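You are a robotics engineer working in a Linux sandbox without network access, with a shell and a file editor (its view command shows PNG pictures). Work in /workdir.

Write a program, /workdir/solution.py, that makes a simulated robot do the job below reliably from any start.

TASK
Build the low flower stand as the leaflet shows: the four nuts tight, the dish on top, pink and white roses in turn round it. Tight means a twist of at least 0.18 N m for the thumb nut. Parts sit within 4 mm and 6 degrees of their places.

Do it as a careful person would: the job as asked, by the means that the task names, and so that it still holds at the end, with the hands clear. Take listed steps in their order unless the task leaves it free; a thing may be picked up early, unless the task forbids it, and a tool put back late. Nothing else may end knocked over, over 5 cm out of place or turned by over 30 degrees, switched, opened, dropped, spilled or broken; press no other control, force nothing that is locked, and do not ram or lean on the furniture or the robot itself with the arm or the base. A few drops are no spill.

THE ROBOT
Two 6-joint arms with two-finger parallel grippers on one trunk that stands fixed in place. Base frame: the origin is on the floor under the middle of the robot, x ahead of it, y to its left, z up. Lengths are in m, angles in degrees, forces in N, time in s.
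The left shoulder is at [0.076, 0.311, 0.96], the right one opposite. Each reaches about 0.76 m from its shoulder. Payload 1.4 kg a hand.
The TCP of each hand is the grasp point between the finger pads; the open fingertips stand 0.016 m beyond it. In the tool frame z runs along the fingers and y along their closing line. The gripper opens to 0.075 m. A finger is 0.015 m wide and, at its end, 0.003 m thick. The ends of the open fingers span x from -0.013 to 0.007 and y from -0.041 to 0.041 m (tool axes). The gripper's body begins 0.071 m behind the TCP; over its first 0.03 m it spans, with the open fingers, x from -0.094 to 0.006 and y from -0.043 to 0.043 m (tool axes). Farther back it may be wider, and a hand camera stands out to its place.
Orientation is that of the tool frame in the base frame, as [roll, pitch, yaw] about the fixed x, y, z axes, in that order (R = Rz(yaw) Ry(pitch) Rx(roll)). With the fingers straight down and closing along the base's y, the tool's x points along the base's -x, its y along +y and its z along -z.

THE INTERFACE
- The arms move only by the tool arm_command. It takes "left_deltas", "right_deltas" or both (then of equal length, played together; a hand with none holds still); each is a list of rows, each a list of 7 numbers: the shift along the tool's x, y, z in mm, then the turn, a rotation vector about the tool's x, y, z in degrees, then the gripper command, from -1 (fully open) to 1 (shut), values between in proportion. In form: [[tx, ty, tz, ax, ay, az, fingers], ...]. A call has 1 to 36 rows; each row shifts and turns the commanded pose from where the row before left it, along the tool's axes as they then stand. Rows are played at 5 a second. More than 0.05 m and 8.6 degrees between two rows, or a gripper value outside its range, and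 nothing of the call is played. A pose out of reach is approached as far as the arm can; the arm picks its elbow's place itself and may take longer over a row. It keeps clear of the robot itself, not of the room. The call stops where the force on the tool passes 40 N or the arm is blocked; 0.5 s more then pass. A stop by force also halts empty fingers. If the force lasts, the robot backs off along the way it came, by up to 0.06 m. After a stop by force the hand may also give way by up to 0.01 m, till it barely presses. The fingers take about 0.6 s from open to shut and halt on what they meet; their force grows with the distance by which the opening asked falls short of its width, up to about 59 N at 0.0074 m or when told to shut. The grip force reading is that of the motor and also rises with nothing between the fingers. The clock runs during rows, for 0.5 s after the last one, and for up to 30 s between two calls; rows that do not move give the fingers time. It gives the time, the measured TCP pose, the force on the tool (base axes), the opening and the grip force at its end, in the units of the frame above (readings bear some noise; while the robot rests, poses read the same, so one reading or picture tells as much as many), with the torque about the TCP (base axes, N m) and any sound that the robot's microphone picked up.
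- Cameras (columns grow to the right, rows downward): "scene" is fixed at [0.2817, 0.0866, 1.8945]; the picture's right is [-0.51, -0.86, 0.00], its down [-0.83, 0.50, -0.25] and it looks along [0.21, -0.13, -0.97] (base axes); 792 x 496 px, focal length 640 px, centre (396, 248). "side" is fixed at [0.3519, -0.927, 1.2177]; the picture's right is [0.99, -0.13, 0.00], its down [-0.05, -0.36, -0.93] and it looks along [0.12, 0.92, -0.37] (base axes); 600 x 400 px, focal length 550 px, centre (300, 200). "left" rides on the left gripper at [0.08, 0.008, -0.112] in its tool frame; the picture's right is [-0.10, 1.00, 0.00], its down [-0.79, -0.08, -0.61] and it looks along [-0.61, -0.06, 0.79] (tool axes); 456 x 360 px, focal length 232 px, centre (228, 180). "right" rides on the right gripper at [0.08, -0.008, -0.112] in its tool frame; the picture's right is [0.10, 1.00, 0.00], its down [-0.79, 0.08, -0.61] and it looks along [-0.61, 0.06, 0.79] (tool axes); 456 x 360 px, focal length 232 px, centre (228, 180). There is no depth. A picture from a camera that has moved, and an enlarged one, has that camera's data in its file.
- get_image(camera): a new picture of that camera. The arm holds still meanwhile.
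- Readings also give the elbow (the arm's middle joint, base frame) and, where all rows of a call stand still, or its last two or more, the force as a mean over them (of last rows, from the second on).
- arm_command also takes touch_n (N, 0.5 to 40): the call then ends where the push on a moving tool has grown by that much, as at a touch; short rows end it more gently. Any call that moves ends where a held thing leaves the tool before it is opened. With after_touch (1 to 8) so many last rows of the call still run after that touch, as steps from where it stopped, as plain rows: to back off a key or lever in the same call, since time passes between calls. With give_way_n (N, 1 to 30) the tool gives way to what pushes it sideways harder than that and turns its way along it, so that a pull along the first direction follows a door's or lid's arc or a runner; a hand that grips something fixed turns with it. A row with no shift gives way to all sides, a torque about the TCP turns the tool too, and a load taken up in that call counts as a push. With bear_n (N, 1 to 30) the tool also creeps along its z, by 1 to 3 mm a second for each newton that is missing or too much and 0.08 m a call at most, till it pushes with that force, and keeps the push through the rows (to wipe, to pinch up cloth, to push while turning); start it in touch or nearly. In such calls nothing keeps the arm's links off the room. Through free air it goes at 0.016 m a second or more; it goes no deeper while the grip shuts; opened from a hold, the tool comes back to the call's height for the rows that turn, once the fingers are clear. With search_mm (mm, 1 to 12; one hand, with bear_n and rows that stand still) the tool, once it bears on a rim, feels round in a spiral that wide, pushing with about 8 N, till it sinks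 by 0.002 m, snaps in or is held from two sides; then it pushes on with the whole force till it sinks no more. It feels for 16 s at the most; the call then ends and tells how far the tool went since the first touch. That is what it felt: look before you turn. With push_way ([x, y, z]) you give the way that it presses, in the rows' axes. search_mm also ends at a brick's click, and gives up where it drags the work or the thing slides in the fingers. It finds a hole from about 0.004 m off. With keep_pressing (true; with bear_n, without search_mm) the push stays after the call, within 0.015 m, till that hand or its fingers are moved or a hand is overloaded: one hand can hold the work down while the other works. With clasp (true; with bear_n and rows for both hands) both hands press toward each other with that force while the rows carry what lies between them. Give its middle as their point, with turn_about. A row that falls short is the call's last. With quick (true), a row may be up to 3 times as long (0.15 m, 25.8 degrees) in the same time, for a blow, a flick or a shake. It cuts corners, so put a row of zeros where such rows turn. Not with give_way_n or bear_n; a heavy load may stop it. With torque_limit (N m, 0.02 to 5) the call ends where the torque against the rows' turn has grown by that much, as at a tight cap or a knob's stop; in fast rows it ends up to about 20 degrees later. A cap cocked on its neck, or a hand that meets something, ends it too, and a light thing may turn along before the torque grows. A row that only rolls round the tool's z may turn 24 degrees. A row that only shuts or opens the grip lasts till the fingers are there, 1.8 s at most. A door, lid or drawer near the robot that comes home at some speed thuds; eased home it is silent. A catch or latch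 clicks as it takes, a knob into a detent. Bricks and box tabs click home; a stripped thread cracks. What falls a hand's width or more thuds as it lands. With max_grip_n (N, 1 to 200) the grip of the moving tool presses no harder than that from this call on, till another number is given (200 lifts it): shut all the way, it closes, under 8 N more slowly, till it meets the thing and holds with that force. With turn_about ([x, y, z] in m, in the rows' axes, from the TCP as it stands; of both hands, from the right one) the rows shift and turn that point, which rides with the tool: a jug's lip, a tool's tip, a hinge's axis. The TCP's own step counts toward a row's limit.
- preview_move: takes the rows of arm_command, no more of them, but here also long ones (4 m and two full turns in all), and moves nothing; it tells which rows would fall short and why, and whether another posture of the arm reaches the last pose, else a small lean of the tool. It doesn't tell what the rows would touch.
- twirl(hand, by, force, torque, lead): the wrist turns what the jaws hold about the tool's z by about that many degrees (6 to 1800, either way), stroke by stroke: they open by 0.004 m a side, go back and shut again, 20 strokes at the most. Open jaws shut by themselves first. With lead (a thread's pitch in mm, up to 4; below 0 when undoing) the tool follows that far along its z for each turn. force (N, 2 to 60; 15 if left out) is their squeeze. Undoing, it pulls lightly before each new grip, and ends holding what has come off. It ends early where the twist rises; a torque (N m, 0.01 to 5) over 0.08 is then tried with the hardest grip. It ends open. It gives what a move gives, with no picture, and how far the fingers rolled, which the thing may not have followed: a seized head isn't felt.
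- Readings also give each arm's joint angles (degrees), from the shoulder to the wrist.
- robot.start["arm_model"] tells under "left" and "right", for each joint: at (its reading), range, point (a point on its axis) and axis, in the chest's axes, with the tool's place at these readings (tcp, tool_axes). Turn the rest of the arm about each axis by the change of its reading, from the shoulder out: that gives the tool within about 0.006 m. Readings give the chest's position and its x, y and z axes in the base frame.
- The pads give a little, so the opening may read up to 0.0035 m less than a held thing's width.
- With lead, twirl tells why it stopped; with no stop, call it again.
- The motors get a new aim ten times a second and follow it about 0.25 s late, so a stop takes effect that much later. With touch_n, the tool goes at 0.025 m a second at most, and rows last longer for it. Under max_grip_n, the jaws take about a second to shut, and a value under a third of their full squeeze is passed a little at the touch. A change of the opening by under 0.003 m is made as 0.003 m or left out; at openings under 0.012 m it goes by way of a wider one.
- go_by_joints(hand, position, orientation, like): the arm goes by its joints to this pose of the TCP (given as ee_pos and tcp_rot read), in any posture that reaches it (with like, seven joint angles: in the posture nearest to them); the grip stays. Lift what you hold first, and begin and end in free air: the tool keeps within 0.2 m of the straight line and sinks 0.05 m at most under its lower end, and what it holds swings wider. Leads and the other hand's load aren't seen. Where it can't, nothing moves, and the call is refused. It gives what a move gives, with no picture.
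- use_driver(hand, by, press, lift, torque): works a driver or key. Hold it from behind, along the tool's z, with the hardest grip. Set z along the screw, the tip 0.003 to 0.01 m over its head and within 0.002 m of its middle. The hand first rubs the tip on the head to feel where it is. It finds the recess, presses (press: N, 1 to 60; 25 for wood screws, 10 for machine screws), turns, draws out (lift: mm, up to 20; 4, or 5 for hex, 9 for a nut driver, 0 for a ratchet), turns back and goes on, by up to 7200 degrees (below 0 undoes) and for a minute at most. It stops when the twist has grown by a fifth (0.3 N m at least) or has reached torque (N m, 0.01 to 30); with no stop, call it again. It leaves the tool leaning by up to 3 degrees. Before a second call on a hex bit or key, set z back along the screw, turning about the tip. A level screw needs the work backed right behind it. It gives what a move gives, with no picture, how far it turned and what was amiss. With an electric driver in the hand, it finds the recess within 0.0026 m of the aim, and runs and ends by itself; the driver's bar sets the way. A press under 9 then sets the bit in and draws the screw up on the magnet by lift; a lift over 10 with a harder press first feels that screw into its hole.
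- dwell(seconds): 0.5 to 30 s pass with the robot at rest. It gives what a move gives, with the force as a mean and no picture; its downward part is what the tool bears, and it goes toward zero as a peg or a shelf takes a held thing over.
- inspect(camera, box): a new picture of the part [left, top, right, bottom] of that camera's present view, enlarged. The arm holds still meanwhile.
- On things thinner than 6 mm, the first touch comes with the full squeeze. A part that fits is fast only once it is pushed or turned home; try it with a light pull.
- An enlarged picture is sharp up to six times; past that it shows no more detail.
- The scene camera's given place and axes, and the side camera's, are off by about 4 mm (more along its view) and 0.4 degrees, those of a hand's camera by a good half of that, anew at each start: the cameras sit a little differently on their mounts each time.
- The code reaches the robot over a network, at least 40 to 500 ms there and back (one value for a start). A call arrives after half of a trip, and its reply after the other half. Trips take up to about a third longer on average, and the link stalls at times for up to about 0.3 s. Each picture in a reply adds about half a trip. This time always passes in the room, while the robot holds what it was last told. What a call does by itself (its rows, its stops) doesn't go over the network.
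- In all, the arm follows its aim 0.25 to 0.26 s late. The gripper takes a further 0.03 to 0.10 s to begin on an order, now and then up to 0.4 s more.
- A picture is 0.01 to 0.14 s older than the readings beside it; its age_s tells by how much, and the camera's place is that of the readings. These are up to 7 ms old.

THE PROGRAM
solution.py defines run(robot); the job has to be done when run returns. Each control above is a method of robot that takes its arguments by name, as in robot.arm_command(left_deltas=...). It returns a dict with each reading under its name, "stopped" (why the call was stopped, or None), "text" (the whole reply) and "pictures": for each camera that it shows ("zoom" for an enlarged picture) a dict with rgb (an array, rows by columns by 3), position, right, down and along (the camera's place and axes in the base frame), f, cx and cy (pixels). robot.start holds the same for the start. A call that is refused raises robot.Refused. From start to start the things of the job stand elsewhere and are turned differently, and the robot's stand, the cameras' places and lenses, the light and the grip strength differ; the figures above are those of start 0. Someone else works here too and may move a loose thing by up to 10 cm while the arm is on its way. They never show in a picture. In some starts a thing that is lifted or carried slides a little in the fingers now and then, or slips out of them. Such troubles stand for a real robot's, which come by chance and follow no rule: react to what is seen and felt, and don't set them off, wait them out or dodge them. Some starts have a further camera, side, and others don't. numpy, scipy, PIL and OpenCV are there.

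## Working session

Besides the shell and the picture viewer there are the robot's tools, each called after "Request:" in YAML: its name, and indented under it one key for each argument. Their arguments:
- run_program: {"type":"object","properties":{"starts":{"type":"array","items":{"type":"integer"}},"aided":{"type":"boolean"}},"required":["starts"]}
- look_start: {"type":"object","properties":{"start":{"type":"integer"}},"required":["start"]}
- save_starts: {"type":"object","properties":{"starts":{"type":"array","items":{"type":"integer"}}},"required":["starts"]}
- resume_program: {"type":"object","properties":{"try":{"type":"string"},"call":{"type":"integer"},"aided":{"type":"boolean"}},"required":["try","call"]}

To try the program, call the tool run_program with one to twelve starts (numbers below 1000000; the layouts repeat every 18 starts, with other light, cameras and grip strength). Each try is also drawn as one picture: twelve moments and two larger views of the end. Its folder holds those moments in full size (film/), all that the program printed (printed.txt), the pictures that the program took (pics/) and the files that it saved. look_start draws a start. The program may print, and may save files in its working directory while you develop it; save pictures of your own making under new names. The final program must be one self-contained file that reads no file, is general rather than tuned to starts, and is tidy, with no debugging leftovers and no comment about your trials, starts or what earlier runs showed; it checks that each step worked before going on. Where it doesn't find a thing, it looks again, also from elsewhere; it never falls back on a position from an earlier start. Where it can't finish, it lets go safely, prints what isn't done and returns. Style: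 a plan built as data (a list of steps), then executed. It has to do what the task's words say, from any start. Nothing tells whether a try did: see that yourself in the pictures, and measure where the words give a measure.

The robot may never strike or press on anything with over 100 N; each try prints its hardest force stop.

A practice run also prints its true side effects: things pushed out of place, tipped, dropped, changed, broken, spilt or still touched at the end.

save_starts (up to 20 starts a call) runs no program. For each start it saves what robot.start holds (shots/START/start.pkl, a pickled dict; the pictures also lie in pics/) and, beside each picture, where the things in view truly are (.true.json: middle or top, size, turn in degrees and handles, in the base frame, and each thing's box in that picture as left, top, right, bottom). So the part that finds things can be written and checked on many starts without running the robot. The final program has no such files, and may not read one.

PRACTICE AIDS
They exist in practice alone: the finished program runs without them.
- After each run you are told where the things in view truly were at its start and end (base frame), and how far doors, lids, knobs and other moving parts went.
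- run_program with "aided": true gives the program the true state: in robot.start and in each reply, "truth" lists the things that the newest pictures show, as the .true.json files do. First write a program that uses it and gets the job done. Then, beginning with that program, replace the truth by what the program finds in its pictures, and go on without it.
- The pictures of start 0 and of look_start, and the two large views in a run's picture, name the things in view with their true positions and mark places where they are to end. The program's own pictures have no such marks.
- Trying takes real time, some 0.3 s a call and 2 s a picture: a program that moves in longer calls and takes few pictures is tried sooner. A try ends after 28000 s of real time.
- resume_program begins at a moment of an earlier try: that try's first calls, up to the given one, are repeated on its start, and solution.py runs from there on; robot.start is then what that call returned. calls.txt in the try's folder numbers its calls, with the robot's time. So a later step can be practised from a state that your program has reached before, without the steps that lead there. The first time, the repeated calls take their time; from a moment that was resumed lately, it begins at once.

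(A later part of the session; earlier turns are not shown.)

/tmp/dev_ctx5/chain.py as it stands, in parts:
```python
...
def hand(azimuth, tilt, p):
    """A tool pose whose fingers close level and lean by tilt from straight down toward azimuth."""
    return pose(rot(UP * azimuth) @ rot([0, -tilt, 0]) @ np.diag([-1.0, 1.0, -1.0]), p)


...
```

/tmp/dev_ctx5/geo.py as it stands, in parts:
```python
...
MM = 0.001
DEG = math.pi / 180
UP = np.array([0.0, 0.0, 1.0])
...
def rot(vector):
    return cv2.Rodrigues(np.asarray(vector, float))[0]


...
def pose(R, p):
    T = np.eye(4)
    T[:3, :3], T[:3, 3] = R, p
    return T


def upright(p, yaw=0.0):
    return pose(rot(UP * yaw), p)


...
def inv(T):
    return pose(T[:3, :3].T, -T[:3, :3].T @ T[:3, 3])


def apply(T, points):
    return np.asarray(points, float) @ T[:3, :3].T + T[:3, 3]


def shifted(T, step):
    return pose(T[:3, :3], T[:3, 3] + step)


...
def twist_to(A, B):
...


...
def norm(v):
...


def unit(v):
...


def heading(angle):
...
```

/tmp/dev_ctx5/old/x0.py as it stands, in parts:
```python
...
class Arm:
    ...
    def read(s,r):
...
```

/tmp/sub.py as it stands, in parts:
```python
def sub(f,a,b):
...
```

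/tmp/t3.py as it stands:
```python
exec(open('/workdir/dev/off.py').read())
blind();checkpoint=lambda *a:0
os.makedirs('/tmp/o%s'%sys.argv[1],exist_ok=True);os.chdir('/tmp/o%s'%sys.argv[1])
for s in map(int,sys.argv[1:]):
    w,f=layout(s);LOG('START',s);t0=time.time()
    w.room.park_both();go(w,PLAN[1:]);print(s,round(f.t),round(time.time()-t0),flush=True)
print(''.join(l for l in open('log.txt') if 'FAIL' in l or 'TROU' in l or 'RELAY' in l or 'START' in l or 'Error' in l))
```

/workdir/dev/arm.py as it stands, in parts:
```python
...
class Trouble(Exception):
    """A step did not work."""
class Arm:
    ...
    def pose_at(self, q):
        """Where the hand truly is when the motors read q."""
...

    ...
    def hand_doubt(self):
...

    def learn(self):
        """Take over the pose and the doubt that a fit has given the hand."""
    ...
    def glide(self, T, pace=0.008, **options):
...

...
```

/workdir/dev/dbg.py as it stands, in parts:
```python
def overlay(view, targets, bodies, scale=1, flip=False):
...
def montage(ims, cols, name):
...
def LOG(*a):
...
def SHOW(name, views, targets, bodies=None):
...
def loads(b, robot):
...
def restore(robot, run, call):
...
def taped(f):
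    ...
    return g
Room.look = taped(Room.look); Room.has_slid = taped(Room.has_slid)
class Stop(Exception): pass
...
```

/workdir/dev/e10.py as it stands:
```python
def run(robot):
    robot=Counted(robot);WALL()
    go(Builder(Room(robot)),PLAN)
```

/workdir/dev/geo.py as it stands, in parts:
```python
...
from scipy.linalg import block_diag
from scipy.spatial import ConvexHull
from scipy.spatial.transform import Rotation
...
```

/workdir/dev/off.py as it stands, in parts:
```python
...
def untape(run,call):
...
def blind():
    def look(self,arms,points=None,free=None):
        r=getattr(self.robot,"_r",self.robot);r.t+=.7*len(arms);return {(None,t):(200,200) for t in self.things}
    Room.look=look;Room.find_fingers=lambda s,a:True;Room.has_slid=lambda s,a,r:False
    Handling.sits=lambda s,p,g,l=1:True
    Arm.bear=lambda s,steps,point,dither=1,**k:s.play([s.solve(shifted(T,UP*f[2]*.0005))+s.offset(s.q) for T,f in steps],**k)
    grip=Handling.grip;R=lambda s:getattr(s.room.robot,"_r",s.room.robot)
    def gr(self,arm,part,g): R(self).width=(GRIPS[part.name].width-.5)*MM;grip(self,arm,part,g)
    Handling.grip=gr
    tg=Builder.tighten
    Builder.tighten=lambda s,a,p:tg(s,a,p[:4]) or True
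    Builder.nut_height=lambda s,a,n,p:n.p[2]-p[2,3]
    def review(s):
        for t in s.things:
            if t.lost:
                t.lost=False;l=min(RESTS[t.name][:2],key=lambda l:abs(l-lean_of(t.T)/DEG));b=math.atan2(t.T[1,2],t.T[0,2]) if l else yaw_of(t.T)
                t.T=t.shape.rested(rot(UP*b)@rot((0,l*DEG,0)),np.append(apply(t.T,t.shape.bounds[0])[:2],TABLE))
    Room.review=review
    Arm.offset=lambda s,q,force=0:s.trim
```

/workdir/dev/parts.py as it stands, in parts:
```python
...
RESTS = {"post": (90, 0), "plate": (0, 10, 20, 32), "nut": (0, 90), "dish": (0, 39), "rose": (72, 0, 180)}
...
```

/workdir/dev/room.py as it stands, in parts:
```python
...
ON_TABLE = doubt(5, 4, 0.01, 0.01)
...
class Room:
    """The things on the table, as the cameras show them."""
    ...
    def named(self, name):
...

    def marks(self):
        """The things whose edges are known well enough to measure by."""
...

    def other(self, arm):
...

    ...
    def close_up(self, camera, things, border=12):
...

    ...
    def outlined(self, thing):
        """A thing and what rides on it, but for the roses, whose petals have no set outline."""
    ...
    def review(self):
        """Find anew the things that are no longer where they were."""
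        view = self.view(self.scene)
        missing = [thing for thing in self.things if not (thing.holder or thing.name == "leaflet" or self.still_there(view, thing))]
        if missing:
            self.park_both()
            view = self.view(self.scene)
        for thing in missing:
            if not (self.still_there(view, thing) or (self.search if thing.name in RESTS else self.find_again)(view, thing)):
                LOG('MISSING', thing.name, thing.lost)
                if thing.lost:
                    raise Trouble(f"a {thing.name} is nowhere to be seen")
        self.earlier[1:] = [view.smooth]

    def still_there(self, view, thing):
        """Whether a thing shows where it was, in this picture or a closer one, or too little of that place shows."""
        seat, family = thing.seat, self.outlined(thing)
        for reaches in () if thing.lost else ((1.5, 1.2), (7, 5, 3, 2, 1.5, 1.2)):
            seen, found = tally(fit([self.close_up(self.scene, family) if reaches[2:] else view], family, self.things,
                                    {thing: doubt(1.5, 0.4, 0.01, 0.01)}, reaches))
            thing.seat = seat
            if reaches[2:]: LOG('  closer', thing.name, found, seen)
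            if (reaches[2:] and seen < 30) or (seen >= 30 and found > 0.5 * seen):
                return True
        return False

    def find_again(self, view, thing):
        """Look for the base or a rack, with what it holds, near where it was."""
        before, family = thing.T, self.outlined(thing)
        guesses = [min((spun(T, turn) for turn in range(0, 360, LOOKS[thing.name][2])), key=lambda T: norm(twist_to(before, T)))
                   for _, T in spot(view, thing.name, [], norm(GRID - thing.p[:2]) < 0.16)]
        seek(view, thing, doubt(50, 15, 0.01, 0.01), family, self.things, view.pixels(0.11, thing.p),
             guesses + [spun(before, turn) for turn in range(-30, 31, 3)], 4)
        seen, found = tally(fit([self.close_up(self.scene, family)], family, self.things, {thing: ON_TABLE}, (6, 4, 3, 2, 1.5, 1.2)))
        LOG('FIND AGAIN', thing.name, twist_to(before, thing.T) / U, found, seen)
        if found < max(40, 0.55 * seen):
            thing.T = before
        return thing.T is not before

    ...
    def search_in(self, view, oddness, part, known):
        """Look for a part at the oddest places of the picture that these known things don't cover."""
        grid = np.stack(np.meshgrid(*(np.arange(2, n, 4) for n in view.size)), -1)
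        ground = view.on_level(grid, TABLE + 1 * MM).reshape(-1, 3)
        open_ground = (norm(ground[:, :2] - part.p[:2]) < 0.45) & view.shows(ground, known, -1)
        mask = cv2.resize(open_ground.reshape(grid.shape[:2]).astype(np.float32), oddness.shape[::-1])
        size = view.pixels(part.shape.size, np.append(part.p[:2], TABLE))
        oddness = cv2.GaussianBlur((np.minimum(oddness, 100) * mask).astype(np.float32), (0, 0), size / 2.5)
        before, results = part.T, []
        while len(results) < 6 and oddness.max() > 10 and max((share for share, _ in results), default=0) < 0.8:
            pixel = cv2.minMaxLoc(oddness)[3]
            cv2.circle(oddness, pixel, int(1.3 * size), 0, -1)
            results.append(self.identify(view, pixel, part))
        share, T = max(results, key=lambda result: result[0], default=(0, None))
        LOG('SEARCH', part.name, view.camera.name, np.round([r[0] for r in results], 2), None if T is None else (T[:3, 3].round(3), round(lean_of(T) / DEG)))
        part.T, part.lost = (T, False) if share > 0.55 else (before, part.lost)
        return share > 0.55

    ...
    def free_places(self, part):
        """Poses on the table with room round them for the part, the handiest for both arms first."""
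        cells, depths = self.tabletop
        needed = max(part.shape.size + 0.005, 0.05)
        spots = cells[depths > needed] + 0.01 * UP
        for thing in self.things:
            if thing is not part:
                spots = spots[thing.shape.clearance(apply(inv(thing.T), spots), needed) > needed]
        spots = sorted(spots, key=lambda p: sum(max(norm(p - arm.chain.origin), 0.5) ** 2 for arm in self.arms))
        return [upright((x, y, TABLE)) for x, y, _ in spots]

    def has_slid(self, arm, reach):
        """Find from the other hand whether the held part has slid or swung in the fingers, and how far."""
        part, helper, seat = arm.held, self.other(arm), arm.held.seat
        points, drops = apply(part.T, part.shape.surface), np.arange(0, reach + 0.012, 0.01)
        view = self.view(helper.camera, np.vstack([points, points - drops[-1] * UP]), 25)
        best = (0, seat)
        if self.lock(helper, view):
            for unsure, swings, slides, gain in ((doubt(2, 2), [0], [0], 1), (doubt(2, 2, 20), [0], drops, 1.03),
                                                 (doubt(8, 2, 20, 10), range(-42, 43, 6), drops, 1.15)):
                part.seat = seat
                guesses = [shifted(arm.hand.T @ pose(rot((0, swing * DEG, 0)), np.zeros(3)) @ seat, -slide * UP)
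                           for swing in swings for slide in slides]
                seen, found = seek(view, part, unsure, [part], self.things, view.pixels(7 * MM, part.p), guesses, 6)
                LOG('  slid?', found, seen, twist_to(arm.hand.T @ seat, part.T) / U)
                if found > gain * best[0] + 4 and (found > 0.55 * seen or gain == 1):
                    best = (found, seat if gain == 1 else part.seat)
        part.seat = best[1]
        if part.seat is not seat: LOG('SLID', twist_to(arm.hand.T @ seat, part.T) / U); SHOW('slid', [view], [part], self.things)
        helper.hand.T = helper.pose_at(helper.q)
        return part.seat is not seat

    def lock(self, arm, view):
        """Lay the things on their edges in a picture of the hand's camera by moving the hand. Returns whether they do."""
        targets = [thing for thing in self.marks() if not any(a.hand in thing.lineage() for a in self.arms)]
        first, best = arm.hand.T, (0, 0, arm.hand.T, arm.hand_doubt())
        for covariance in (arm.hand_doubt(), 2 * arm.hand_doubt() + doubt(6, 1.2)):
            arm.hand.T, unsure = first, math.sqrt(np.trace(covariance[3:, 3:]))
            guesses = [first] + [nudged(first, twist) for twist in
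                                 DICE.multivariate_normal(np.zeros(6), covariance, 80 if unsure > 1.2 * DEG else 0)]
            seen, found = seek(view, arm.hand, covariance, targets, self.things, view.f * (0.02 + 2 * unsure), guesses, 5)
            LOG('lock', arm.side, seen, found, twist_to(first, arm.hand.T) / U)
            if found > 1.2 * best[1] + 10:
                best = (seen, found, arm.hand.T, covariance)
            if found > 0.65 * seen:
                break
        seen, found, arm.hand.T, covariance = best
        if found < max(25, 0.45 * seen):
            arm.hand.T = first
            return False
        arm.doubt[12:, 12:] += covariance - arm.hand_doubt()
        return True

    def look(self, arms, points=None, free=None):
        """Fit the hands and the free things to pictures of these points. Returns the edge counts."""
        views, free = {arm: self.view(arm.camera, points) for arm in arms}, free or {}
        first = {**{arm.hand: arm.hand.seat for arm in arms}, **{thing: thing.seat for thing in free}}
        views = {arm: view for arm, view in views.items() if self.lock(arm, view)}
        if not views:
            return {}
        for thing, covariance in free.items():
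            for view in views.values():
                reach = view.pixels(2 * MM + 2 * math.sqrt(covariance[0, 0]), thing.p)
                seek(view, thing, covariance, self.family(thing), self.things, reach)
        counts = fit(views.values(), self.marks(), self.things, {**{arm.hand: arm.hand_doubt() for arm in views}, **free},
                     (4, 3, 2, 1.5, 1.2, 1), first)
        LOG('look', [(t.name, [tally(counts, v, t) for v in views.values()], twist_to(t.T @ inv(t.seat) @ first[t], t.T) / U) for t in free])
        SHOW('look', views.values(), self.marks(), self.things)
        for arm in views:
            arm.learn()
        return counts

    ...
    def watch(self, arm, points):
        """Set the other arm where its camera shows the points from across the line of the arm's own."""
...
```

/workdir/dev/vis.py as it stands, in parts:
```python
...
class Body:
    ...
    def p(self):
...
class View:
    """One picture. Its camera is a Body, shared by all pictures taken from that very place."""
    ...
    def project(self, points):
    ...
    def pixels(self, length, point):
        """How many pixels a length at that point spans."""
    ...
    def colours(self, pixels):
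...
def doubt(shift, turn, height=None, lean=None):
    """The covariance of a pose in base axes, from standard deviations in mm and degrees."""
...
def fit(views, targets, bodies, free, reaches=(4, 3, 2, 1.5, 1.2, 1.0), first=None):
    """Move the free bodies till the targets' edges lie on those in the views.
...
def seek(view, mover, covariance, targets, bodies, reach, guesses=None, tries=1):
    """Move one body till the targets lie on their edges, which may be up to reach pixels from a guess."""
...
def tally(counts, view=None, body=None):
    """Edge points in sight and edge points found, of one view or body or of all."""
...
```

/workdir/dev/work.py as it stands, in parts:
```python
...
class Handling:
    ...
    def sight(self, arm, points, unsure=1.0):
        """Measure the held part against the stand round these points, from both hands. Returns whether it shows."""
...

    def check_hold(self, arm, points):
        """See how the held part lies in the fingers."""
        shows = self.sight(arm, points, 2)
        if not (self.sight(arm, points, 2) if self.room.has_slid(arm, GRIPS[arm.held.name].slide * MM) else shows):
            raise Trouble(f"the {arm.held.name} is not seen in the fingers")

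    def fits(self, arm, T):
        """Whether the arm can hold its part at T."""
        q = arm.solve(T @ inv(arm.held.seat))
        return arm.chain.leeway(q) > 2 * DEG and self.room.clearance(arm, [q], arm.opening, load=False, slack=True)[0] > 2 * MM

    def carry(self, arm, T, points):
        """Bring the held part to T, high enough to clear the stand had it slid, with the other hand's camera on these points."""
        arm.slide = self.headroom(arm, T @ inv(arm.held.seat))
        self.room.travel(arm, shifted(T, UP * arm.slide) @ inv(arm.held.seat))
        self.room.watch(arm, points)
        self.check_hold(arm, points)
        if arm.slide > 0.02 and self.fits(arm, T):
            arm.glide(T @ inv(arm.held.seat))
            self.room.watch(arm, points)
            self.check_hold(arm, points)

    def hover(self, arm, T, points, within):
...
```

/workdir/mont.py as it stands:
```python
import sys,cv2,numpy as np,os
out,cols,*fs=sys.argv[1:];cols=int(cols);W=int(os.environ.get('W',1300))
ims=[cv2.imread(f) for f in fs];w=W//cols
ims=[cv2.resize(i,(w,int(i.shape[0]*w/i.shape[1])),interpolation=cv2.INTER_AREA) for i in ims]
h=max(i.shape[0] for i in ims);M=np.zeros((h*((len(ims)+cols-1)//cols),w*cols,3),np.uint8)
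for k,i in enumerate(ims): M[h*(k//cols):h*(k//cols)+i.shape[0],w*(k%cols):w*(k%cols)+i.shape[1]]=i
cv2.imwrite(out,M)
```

View /tmp/m.png

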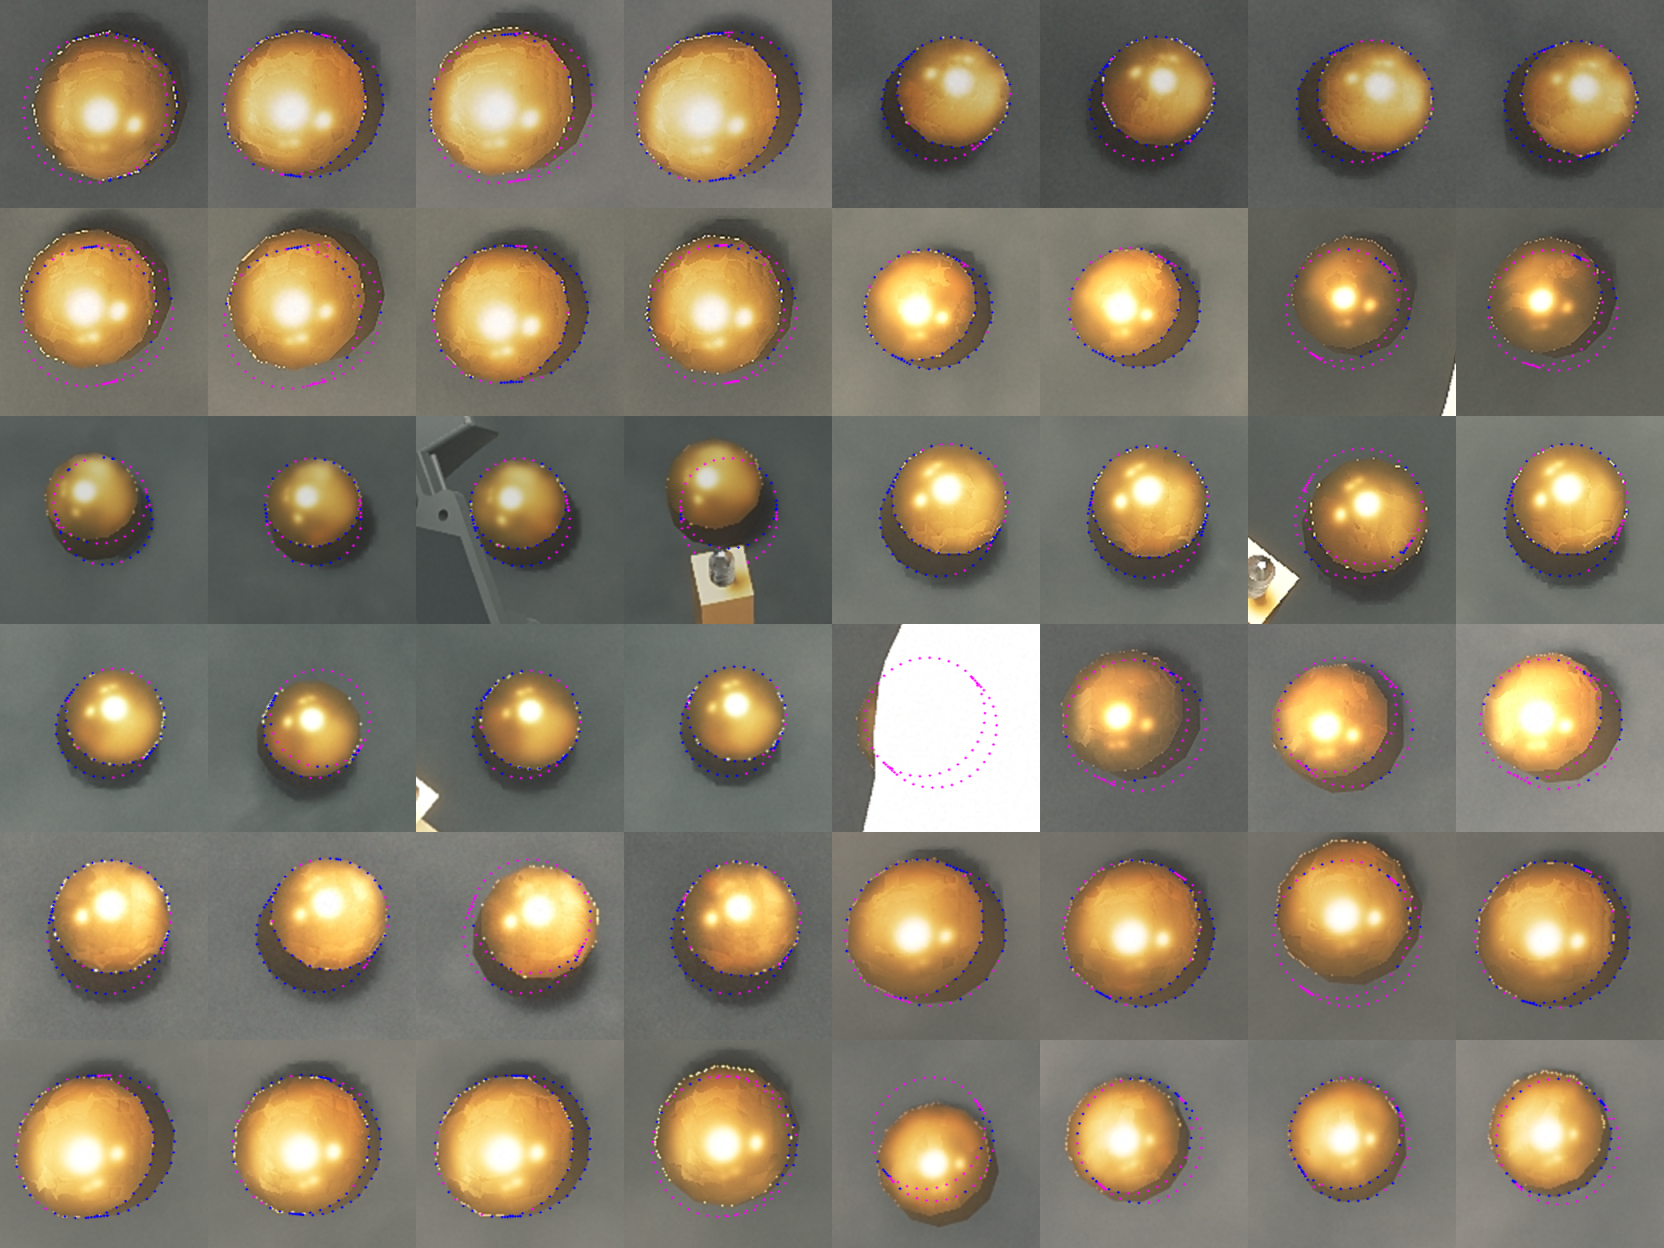

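```bash
cd /workdir; export OMP_NUM_THREADS=1; cat > /tmp/n2.py <<'EOF'
exec(open('/workdir/dev/off.py').read())
SHOWING[0]=0;LOG=lambda *a:0
def pic(f):
    j=json.load(open(f[:-4]+'.json'));j['rgb']=cv2.imread(f)[:,:,::-1];return j
ims=[];R=[];N=[]
for s,ck,f,i in pickle.load(open('/tmp/nuts.pkl','rb')):
    room=restore(None,'029_start%d'%s,ck).room;n=room.things[i];v=View(pic(f),room.scene);T=n.T
    seen,found=seek(v,n,ON_TABLE,[n],room.things,v.pixels(7*MM,n.p));R.append(round(found/max(seen,1),2))
    x,y=v.project(n.p).astype(int);ims.append(overlay(v,[n],room.things,2)[2*y-130:2*y+130,2*x-130:2*x+130])
    n.T=shifted(T,.035*heading(len(R)));seen,found=seek(v,n,ON_TABLE,[n],room.things,v.pixels(7*MM,n.p));N.append(round(found/max(seen,1),2))
montage(ims,8,'/tmp/m.png');print(sorted(R)[:14],sorted(N)[-6:])
EOF
python /tmp/n2.py; python -c "
import cv2;im=cv2.imread('/tmp/m.png');cv2.imwrite('/tmp/m.png',cv2.resize(im,None,fx=.6,fy=.6,interpolation=cv2.INTER_AREA))"
```

```text
[0.06, 0.62, 0.64, 0.67, 0.69, 0.7, 0.71, 0.71, 0.71, 0.71, 0.73, 0.73, 0.73, 0.73] [0.08, 0.09, 0.09, 0.11, 0.17, 0.31]
```

View /tmp/m.png

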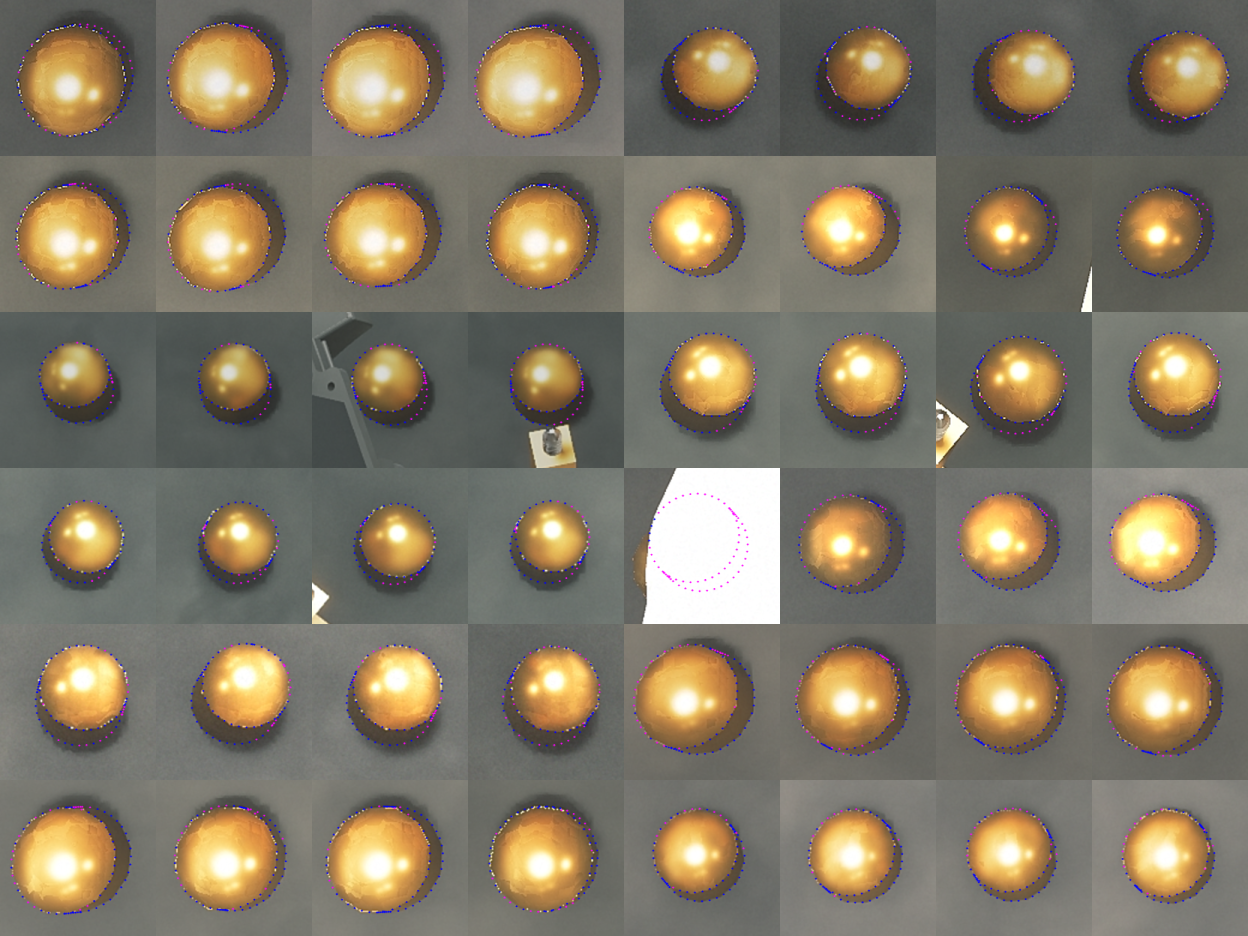

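```bash
cd /workdir/runs; grep -h "closer" 029_*/log.txt | grep -v nut | awk '{n=$4; if($5=="rack"){n=$4"_"$5;f=$6;s=$7}else{f=$5;s=$6}; if(s>0) printf "%s %.2f\n",n,f/s}' | sort | awk '{a[$1]=a[$1]" "$2}END{for(k in a)print k,a[k]}' | cut -c1-300; for s in 41 45 49; do echo == $s; sed -n '/RELAY/,$p' 029_start$s/log.txt | grep -v "closer nut\|settle \[\|route\|lock\|identify" | head -22 | cut -c1-200; done
```

```text
dish  1.00
rose_rack  0.68 0.81 0.93 0.94 0.96 0.96 0.97 1.00 1.00
base  0.32 1.00
plate  0.99 1.00 1.00 1.00 1.00 1.00 1.00 1.00
post_rack  0.42 0.42 0.94 0.98 1.00 1.00 1.00 1.00 1.00 1.00
post  0.00 0.00 0.00 0.00 0.01 0.03 0.07 0.07 0.41 0.45
== 41
[135 212] RELAY post [0.51 0.6  0.75] 87
[139 229] look [('post', [(50, 41)], array([ 2.84, -1.29,  2.01, -3.33, -0.31, -4.84]))]
[140 234] sunk [ 1.74 -1.59 -1.18 -1.08 -0.05 -0.13]
[152 249] SEARCH post scene [0.9] (array([0.52, 0.53, 0.75]), 89)
[159 249] SEARCH nut scene [0.58 0.58 0.59 0.59 0.6  0.58] (array([0.52, 0.43, 0.77]), 81)
[159 249] fetch post left 0.08 [0.52 0.53 0.75] 61
[163 263] look [('post', [(106, 103)], array([ 0.02,  1.08,  0.61,  0.53, -0.59, -0.08]))]
[165 265] TROUBLE the post is not where it was 
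[172 278]   closer post 0 215
[178 278]   closer post 0 215
[179 278] SEARCH post scene [0.91] (array([0.57, 0.46, 0.75]), 90)
[186 278] SEARCH nut scene [0.23 0.17 0.22 0.34 0.13 0.14] (array([0.6 , 0.39, 0.77]), 99)
[186 278] MISSING nut False
[186 278] fetch post left -0.45 [0.58 0.46 0.75] 115
[186 278] relay grasp left 0.53 103
[190 295] look [('post', [(156, 154)], array([ 0.26,  0.79, -0.39,  0.56, -0.57, -0.05]))]
[192 297] look [('post', [(174, 158)], array([ 0.1 ,  0.89, -0.65, -0.13, -1.24, -0.02]))]
[193 300] settle miss [ 0.23 -0.91 -1.67  0.06 -0.29 -0.13] [0. 0. 0. 0. 0. 0.]
[194 301] shut 0.0112 51.0 [-0.66 -1.28 -2.54 -0.06 -0.11 -0.27]
[195 306] lifted 0.0112 51.5
[195 306] RELAY post [0.43 0.55 0.75] 90
[198 311] look [('post', [(106, 93)], array([ 0.61, -0.67,  1.73, -0.07,  0.02,  0.41]))]
== 45
[110 163] RELAY post [0.44 0.57 0.75] 87
[114 178] look [('post', [(69, 60)], array([ 0.03, -0.64,  2.97, -5.46, -0.09, -1.6 ]))]
[115 182] sunk [ 0.33  0.2   4.55 -0.33  0.07  0.2 ]
[127 195] SEARCH post scene [0.91] (array([0.45, 0.48, 0.77]), 88)
[135 195] SEARCH nut scene [0.43 0.41 0.41 0.39 0.47 0.22] (array([0.44, 0.46, 0.79]), 89)
[135 195] MISSING nut False
[135 195] fetch post left 0.57 [0.45 0.48 0.77] 61
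[139 208] look [('post', [(127, 117)], array([ 0.86,  4.82, -2.32,  4.78,  0.31, -0.09]))]
[141 211] TROUBLE the post is not where it was 
[147 221]   closer post 0 231
[153 221]   closer post 0 231
[154 221] SEARCH post scene [0.89] (array([0.4 , 0.46, 0.76]), 89)
[161 221] SEARCH nut scene [0.4  0.4  0.4  0.44 0.41 0.47] (array([0.41, 0.43, 0.78]), 90)
[161 221] MISSING nut False
[168 221] SEARCH nut scene [0.4  0.4  0.4  0.41 0.39 0.47] (array([0.41, 0.43, 0.78]), 90)
[168 221] MISSING nut False
[168 221] fetch post left 0.17 [0.4  0.46 0.76] 61
[172 237] look [('post', [(132, 123)], array([ 0.39,  1.8 ,  1.48,  1.5 ,  0.3 , -0.23]))]
[174 240] look [('post', [(117, 117)], array([-0.59,  0.31,  0.55,  0.75, -0.53,  0.26]))]
[175 241] settle miss [ 0.76  1.25  0.29 -0.07  0.09  0.3 ] [0. 0. 0. 0. 0. 0.]
[176 243] shut 0.0107 53.2 [ 0.65  1.96  0.18 -0.07  0.09  0.5 ]
[177 248] lifted 0.0107 52.3
== 49
[131 206] RELAY post [0.41 0.6  0.75] 86
[135 221] look [('post', [(65, 61)], array([-1.88, -0.03, -0.2 , -0.27,  0.66, -1.59]))]
[136 225] sunk [ 3.72 -0.29  7.73  0.14 -0.7  -0.16]
[148 240] SEARCH post scene [0.88] (array([0.41, 0.54, 0.76]), 89)
[148 240] fetch post right 0.97 [0.52 0.18 0.75] 61
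[153 254] look [('post rack', [(106, 103)], array([ 0.49, -0.95, -0.  , -0.  ,  0.  ,  0.4 ])), ('post', [(129, 129)], array([ 0.05,  0.07, -0.  , -0.18,  0.02,  0.84]))]
[155 256] look [('post rack', [(105, 104)], array([ 0.69, -0.06, -0.  , -0.  ,  0.  ,  0.03])), ('post', [(107, 105)], array([ 0.01,  0.28, -0.  , -0.33, -0.02,  0.75]))]
[156 258] settle miss [-0.79  0.17  1.01 -0.03 -0.04  0.13] [0. 0. 0. 0. 0. 0.]
[157 260] shut 0.0113 54.1 [-1.91  0.19  0.15 -0.14 -0.04  0.24]
[158 265] lifted 0.0113 54.1
[160 271] watch -0.52 2.63
[165 281] look [('post', [(31, 23)], array([ 0.39,  0.17,  1.27,  0.75,  1.32, -0.  ]))]
[166 281]   slid? 57 61 [ 2.06  0.78 -0.54  1.31 -1.07  0.18]
[166 281]   slid? 61 69 [  2.3    0.66 -20.89   1.73  -0.78   0.07]
[166 281]   slid? 63 69 [  2.16   0.96 -20.64   2.15  -0.56   0.12]
[167 285] watch 2.04 2.69
[169 285] look [('post', [(66, 54)], array([ 1.21,  0.86,  0.15,  0.85, -1.16, -0.49]))]
[170 285]   slid? 48 53 [ 0.06 -0.18 -0.5   0.28  0.13  0.46]
[170 285]   slid? 51 59 [  0.22  -0.01 -10.69   0.43   0.19   0.33]
[170 285]   slid? 53 56 [ -1.13   2.41 -15.81   4.33   2.51   0.22]
[175 296] look [('post', [(78, 65), (77, 63)], array([-1.55, -0.89, -0.34, -1.76, -0.67,  1.1 ]))]
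[175 296] hover [ 0.47 -2.03  1.07  1.49  0.8  -1.04] [ 0.03 -0.03 -0.19  0.11 -0.02 -0.02]
```

```bash
cd /workdir/runs; sed -n '/^\[159 249\] fetch/,/^\[172/p' 029_start41/log.txt | cut -c1-170; k=$(awk '/ look \[|SLID| identify \(.*\[\(|\] fingers|\] survey/{k++} /^\[163 263\] look/{print k; exit}' 029_start41/log.txt); echo $k; ls 029_start41/d0[23]* | tr '\n' ' '; W=1700 python ../mont.py /tmp/m.png 2 029_start41/d028_identify.jpg 029_start41/d035_look.jpg $(ls 029_start41/pics/16[3-9]*zoom.png | head -2)
```

```text
[159 249] fetch post left 0.08 [0.52 0.53 0.75] 61
[161 255] route left 0 0 [30.   13.49]
[163 263] lock left 251 218 [-0.99  1.3  -0.74 -0.12 -0.08  0.42]
[163 263] look [('post', [(106, 103)], array([ 0.02,  1.08,  0.61,  0.53, -0.59, -0.08]))]
[165 265] lock left 201 75 [-0.17 -2.12  0.23 -0.04  0.01 -0.11]
[165 265] lock left 195 76 [-0.71 -2.34  1.58 -0.16  0.39  0.07]
[165 265] TROUBLE the post is not where it was 
[168 270] route left 0 0 [13.46 30.  ]
[172 278]   closer post 0 215
35
029_start41/d020_slid.jpg 029_start41/d021_look.jpg 029_start41/d022_look.jpg 029_start41/d023_look.jpg 029_start41/d024_slid.jpg 029_start41/d025_look.jpg 029_start41/d026_look.jpg 029_start41/d027_look.jpg 029_start41/d028_identify.jpg 029_start41/d029_identify.jpg 029_start41/d030_identify.jpg 029_start41/d031_identify.jpg 029_start41/d032_identify.jpg 029_start41/d033_identify.jpg 029_start41/d034_identify.jpg 029_start41/d035_look.jpg 029_start41/d036_identify.jpg 029_start41/d037_identify.jpg 029_start41/d038_identify.jpg 029_start41/d039_identify.jpg ls: cannot access '029_start41/pics/16[3-9]*zoom.png': No such file or directory
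```

View /tmp/m.png

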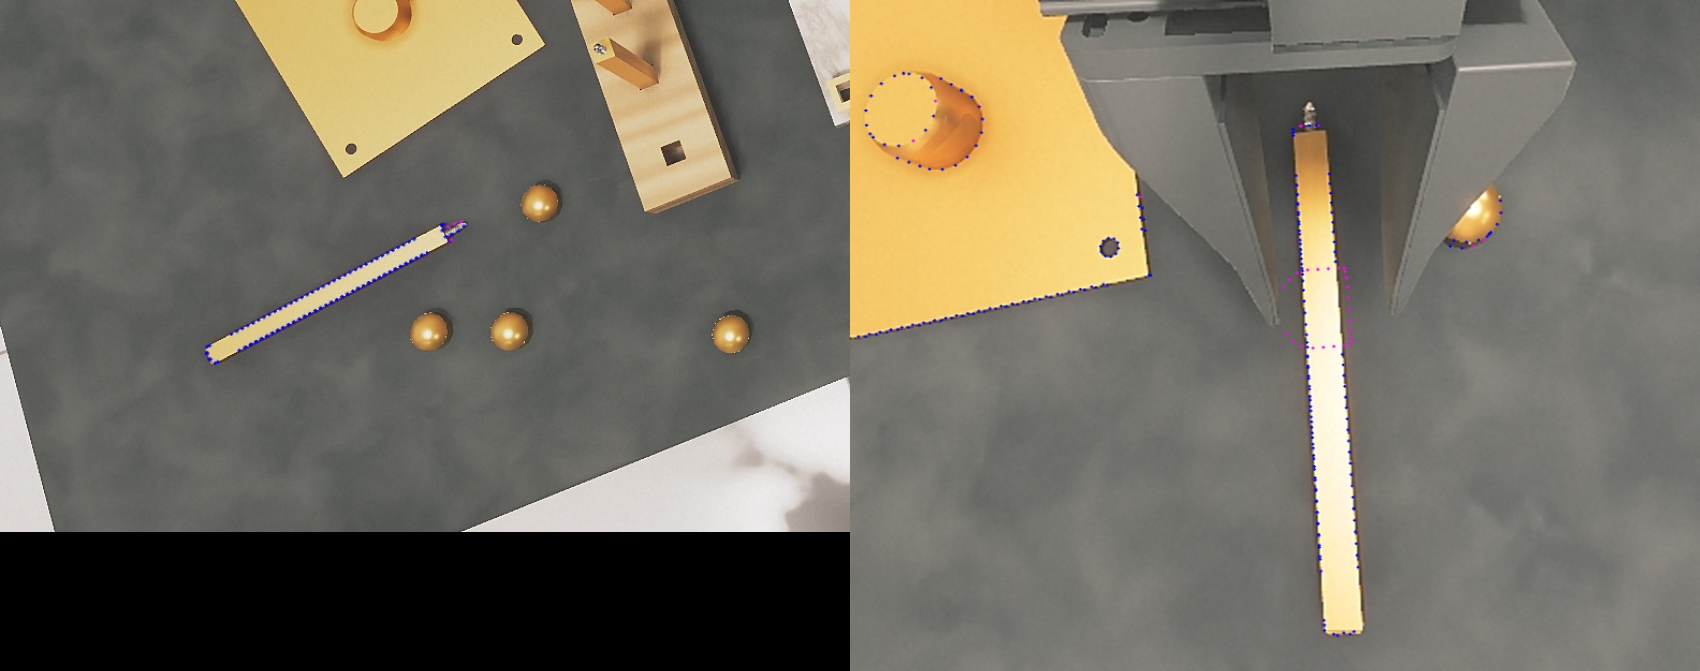

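```bash
cd /workdir; export OMP_NUM_THREADS=1; cat > /tmp/ed5.py <<'EOF'
exec(open('/tmp/sub.py').read())
def between(f,a,b,new):
    f='/workdir/dev/'+f;s=open(f).read();i=s.index(a);j=s.index(b,i);open(f,'w').write(s[:i]+new+s[j:])
between('room.py','''        seat, family = thing.seat, self.outlined(thing)
        for reaches in ()''','    def find_again','''        if thing.lost:
            return False
        seat, family = thing.seat, self.outlined(thing)
        seen, found = tally(fit([view], family, self.things, {thing: doubt(1.5, 0.4, 0.01, 0.01)}, (1.5, 1.2)))
        thing.seat = seat
        if seen >= 30 and found > 0.7 * seen:
            return True
        closer = self.close_up(self.scene, family)
        seen, found = seek(closer, thing, doubt(5, 1, 0.01, 0.01), family, self.things, closer.pixels(7 * MM, thing.p))
        shows = found > (0.5 if thing.name in RESTS else 0.6) * seen
        if thing.name != "nut" or found < 0.6 * seen: LOG('  closer', thing.name, found, seen, twist_to(seat, thing.seat) / U)
        if seen < 30 or not shows:
            thing.seat = seat
        return seen < 30 or shows

''')
between('room.py','    def has_slid','    def lock','''    def slide_of(self, arm):
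        """How far a held post has slid down: the other hand follows its colour to where that ends."""
        post, helper, seat, depths = arm.held, self.other(arm), arm.held.seat, np.arange(-10, 70, 0.5) * MM
        view, slide = self.view(helper.camera, apply(post.T, [UP * 0.06, -UP * depths[-1]]), 25), 0.0
        if self.lock(helper, view):
            seek(view, post, doubt(2, 0.5, 0.01, 1.5), [post], self.things, view.pixels(6 * MM, post.p))
            axis, across = apply(post.T, np.outer(depths, -UP)), unit(np.cross(post.T[:3, 2], post.p - view.camera.p))
            strip = cv2.blur(view.colours(view.project(axis[:, None] + np.outer(np.linspace(-5, 5, 21) * MM, across))), (1, 4))
            steps = np.percentile(norm(strip[8:] - strip[:-8]) / (strip[:-8].mean(2) + 40), 75, axis=1)
            first = np.argmax(steps > 0.14)
            end = first + np.argmax(steps[first:first + 10]) + 4
            slide = depths[end] * view.shows(axis[:end], [thing for thing in self.things if thing is not post]).all()
            LOG('slide', round(depths[end] / MM, 1), round(slide / MM, 1), round(steps[end - 4], 2))
            if slide > 4 * MM: SHOW('slid', [view], [post], self.things)
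        post.seat, helper.hand.T = seat, helper.pose_at(helper.q)
        return slide

    def find_swung(self, arm):
        """Look from the other hand for a held part that has swung in the fingers. Returns whether it is found."""
        part, helper, seat = arm.held, self.other(arm), arm.held.seat
        view, seen, found = self.close_up(helper.camera, [part], 30), 0, 0
        if self.lock(helper, view):
            guesses = [arm.hand.T @ pose(rot((0, swing * DEG, 0)), np.zeros(3)) @ seat for swing in range(-42, 43, 6)]
            seen, found = seek(view, part, doubt(6, 2, 6, 10), [part], self.things, view.pixels(8 * MM, part.p), guesses, 6)
            LOG('SWUNG', found, seen, twist_to(arm.hand.T @ seat, part.T) / U); SHOW('swung', [view], [part], self.things)
        helper.hand.T = helper.pose_at(helper.q)
        if found <= max(15, 0.65 * seen):
            part.seat = seat
        return part.seat is not seat

''')
sub('room.py','''        arm.doubt[12:, 12:] += covariance - arm.hand_doubt()
        return True
''','''        arm.doubt[12:, 12:] += covariance - arm.hand_doubt()
        # The other things are known less well than the stand, so it has the last word where it shows.
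        base, overall = self.named("base")[0], arm.hand.T
        seen, found = seek(view, arm.hand, covariance, self.outlined(base), self.things, view.pixels(5 * MM, base.p))
        LOG('  stand', seen, found, twist_to(overall, arm.hand.T) / U)
        if found < max(60, 0.6 * seen):
            arm.hand.T = overall
        return True
''')
sub('room.py','''        counts = fit(views.values(), self.marks(), self.things, {**{arm.hand: arm.hand_doubt() for arm in views}, **free},
                     (4, 3, 2, 1.5, 1.2, 1), first)
''','''        others = {thing: thing.seat for thing in self.marks() if not thing.holder and thing.name != "base" and thing not in free}
        unsure = {**{arm.hand: arm.hand_doubt() for arm in views}, **dict.fromkeys(others, doubt(1.5, 0.4, 0.01, 0.01)), **free}
        counts = fit(views.values(), self.marks(), self.things, unsure, (4, 3, 2, 1.5, 1.2, 1), {**first, **others})
''')
sub('room.py','''        for arm in views:
            arm.learn()
''','''        for thing, seat in others.items():
            thing.seat = seat
        for arm in views:
            arm.learn()
''')
sub('room.py','''        open_ground = (norm(ground[:, :2] - part.p[:2]) < 0.45) & view.shows(ground, known, -1)
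''','''        cells, depths = self.tabletop
        open_ground = (norm(ground[:, :2] - part.p[:2]) < 0.45) & (KDTree(cells[depths > 0]).query(ground)[0] < 0.05)
        open_ground &= view.shows(ground, known, -1)
''')
sub('geo.py','import ConvexHull','import ConvexHull, KDTree')
between('work.py','    def check_hold','    def fits','''    def allow_for_slide(self, arm):
        """See whether a post has slid in the fingers; what looks so must look so before another background too."""
        post, room = arm.held, self.room
        slide = room.slide_of(arm) if post.name == "post" else 0.0
        if slide > 4 * MM:
            step = 0.015 * unit(np.cross(UP, post.p - room.other(arm).camera.p))
            for T in [T for T in (shifted(post.T, step), shifted(post.T, -step)) if self.fits(arm, T)][:1]:
                arm.glide(T @ inv(post.seat))
                slide = min(slide, room.slide_of(arm))
            post.T = post.T @ upright(-UP * max(slide, 0))
            LOG('SLID', slide)

    def check_hold(self, arm, points):
        """See how the held part lies in the fingers."""
        self.allow_for_slide(arm)
        if not (self.sight(arm, points, 2) or self.room.find_swung(arm) and self.sight(arm, points, 2)):
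            raise Trouble(f"the {arm.held.name} is not seen in the fingers")

''')
sub('work.py','''        self.room.watch(arm, points)
        self.check_hold(arm, points)
        if arm.slide > 0.02 and self.fits(arm, T):
            arm.glide(T @ inv(arm.held.seat))
            self.room.watch(arm, points)
            self.check_hold(arm, points)
''','''        if arm.held.name == "post":
            self.room.watch(arm, points)
            self.allow_for_slide(arm)
            if self.fits(arm, T):
                arm.glide(T @ inv(arm.held.seat))
        self.room.watch(arm, points)
        self.check_hold(arm, points)
''')
sub('off.py','Room.has_slid=lambda s,a,r:False','Room.slide_of=lambda s,a:0')
sub('dbg.py','Room.has_slid = taped(Room.has_slid)','Room.slide_of = taped(Room.slide_of); Room.find_swung = taped(Room.find_swung)')
EOF
python /tmp/ed5.py; ./mk.sh work.py e10.py; cat > /tmp/f4.py <<'EOF'
exec(open('/workdir/dev/off.py').read())
SHOWING[0]=0;LOG=lambda *a:0
D=pickle.load(open('/tmp/feet.pkl','rb'));R={0:[],10:[],45:[]};t=time.time()
for s,c,st,rgb,f,centre in D[::int(sys.argv[1])]:
  for fake in R:
    room,arm=loads(st,None);post,helper=arm.held,room.other(arm);room.earlier=[]
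    view=View(dict(rgb=rgb,f=f,cx=centre[0]+.5,cy=centre[1]+.5),helper.camera,[a.hand for a in room.arms]+[arm.links])
    room.view=lambda *a:view;room.lock=lambda *a:True;post.T=post.T@upright(UP*fake*MM)
    R[fake].append(round(room.slide_of(arm)/MM))
for k,v in R.items(): print(k,v)
print(time.time()-t)
EOF
python /tmp/f4.py 1
```

```text
Traceback (most recent call last):
  File "/tmp/f4.py", line 9, in <module>
    R[fake].append(round(room.slide_of(arm)/MM))
                         ~~~~~~~~~~~~~^^^^^
  File "/workdir/solution.py", line 1488, in g
    e = a[0].earlier; a[0].earlier = []; state = dumps((a, k)); a[0].earlier = e; TAPE.clear()
                                                 ~~~~~^^^^^^^^
  File "/workdir/solution.py", line 1474, in dumps
    f = io.BytesIO(); _P(f).dump(o); return f.getvalue()
                      ~~~~~~~~~~^^^
_pickle.PicklingError: Can't pickle <function <lambda> at 0x7f15e7ea1760>: attribute lookup <lambda> on __main__ failed
```

```bash
cd /workdir; export OMP_NUM_THREADS=1; sed -i 's/room.view=lambda \*a:view;room.lock=lambda \*a:True;/Room.view=lambda *a:view;Room.lock=lambda *a:True;/' /tmp/f4.py; python /tmp/f4.py 1; rm -f /tmp/lk*.pkl
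```

```text
0 [2, 2, 1, 2, 2, -4, 0, 0, -2, -1, -4, 0, 2, -2, 2, 4, 4, 0, 3, -1, 0, 0, -1, 1, 1, 0, 1, 1, 2, 0, 0, 2, 2, 1, 0, 2, -1, -2, 0, 0, 0, 0, -1, 1, 1, -4, 2, 2, -1, 2, 4, -1, 0, -1, -1, -1, 1, 2, 0, 2, 0, 0, 2, 2, 2, 4, 3, 4, -1, 2, 2, 2, -2, 0, -1, -1]
10 [12, 12, 11, 12, 12, 6, 10, 10, 8, 9, 6, 10, 12, 8, 12, 14, 14, 10, 13, 9, 10, 10, 9, 10, 11, 10, 11, 11, 12, 10, 10, 12, 12, 11, 10, 12, 9, 8, 0, 0, 10, 10, 9, 11, 10, 6, 12, 12, 10, 12, 14, 9, 10, 9, 9, 9, 11, 12, 10, 12, 10, 10, 12, 12, 12, 14, 13, 14, 9, 12, 12, 12, 8, 0, 9, 0]
45 [47, 47, 46, 48, 48, 42, 44, 45, 43, 44, 42, 46, 47, 0, 46, 49, 48, 46, 48, 44, 44, 44, 44, 45, 46, 45, 46, 46, 48, 46, 46, 48, 47, 46, 46, 46, 44, 43, 0, 0, 0, 0, 0, 46, 46, 41, 46, 47, 44, 46, 48, 44, 44, 44, 0, 44, 46, 46, 45, 46, 45, 45, 47, 47, 48, 48, 48, 48, 44, 48, 48, 48, 0, 0, 44, 0]
10.69327688217163
```

```bash
cd /workdir; export OMP_NUM_THREADS=1; cat > /tmp/t7.py <<'EOF'
exec(open('/workdir/dev/off.py').read())
SHOWING[0]=0
os.makedirs('/tmp/o7',exist_ok=True);os.chdir('/tmp/o7')
for run,c in (('029_start44',59),('029_start52',59),('029_start43',88),('029_start49',175),('029_start41',42)):
    name,a,k=untape(run,c);t=time.time();LOG(run,name);getattr(Room,name)(*a,**k);LOG(round(time.time()-t,1))
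print(open('log.txt').read())
EOF
python /tmp/t7.py | cut -c1-200; timeout 300 python /tmp/t3.py 4 | uniq | tail -5
```

```text
[0 0] 029_start44 look
[0 0] lock left 0 0 [0. 0. 0. 0. 0. 0.]
[0 0] lock left 0 0 [0. 0. 0. 0. 0. 0.]
[0 0] lock right 595 320 [-0.19  0.64 -0.64 -0.22  0.57 -0.07]
[0 0] lock right 608 454 [-4.44 -0.64 -0.33 -0.22  0.52 -0.56]
[0 0]   stand 143 143 [ 3.83  1.77  0.29 -0.19 -0.    0.38]
[0 0] look [('post', [(13, 9)], array([ 0.01, -0.17, -2.19,  0.42, -0.37,  0.03]))]
[0 0] 1.2
[0 0] 029_start52 look
[0 0] lock left 0 0 [0. 0. 0. 0. 0. 0.]
[0 0] lock left 0 0 [0. 0. 0. 0. 0. 0.]
[0 0] lock right 518 357 [-0.62 -4.43  3.1  -0.37 -0.62 -0.33]
[0 0]   stand 141 139 [ 2.27  1.01 -1.37 -0.04 -0.05 -0.1 ]
[0 0] look [('post', [(13, 8)], array([ 0.  , -0.04, -0.52,  1.01, -0.03,  0.01]))]
[0 0] 0.3
[0 0] 029_start43 look
[0 0] lock left 0 0 [0. 0. 0. 0. 0. 0.]
[0 0] lock left 0 0 [0. 0. 0. 0. 0. 0.]
[0 0] lock right 594 428 [-0.35 -0.51  2.17 -0.26  0.19 -0.29]
[0 0]   stand 174 169 [ 1.94 -0.43 -1.13 -0.09 -0.08 -0.05]
[0 0] look [('post', [(32, 9)], array([-3.17,  0.76,  0.52,  0.72, -0.31, -0.18]))]
[0 0] 0.3
[0 0] 029_start49 look
[0 0] lock right 78 72 [ 0.99  3.22 -0.65  0.06 -0.01  0.1 ]
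[0 0]   stand 78 72 [ 0.06  0.02 -0.04 -0.02 -0.02  0.04]
[0 0] lock left 326 274 [ 0.13 -0.2   0.64 -0.03 -0.06 -0.05]
[0 0]   stand 154 150 [ 0.01 -0.01 -0.04  0.   -0.02 -0.01]
[0 0] look [('post', [(78, 65), (77, 63)], array([-1.54, -0.89, -0.35, -1.76, -0.67,  1.1 ]))]
[0 0] 0.4
[0 0] 029_start41 look
[0 0] lock left 701 658 [ 1.61 -1.63 -0.34 -0.28  0.14 -0.4 ]
[0 0]   stand 137 127 [ 0.43 -0.15 -0.11  0.06 -0.03 -0.06]
[0 0] look [('post rack', [(129, 126)], array([-2.26,  0.86, -0.  ,  0.  , -0.  , -0.1 ])), ('post', [(121, 114)], array([ 0.15, -0.01, -0.  , -0.  ,  0.18, -0.04]))]
[0 0] 0.4

4 1741 108
[0 0] START 4
```

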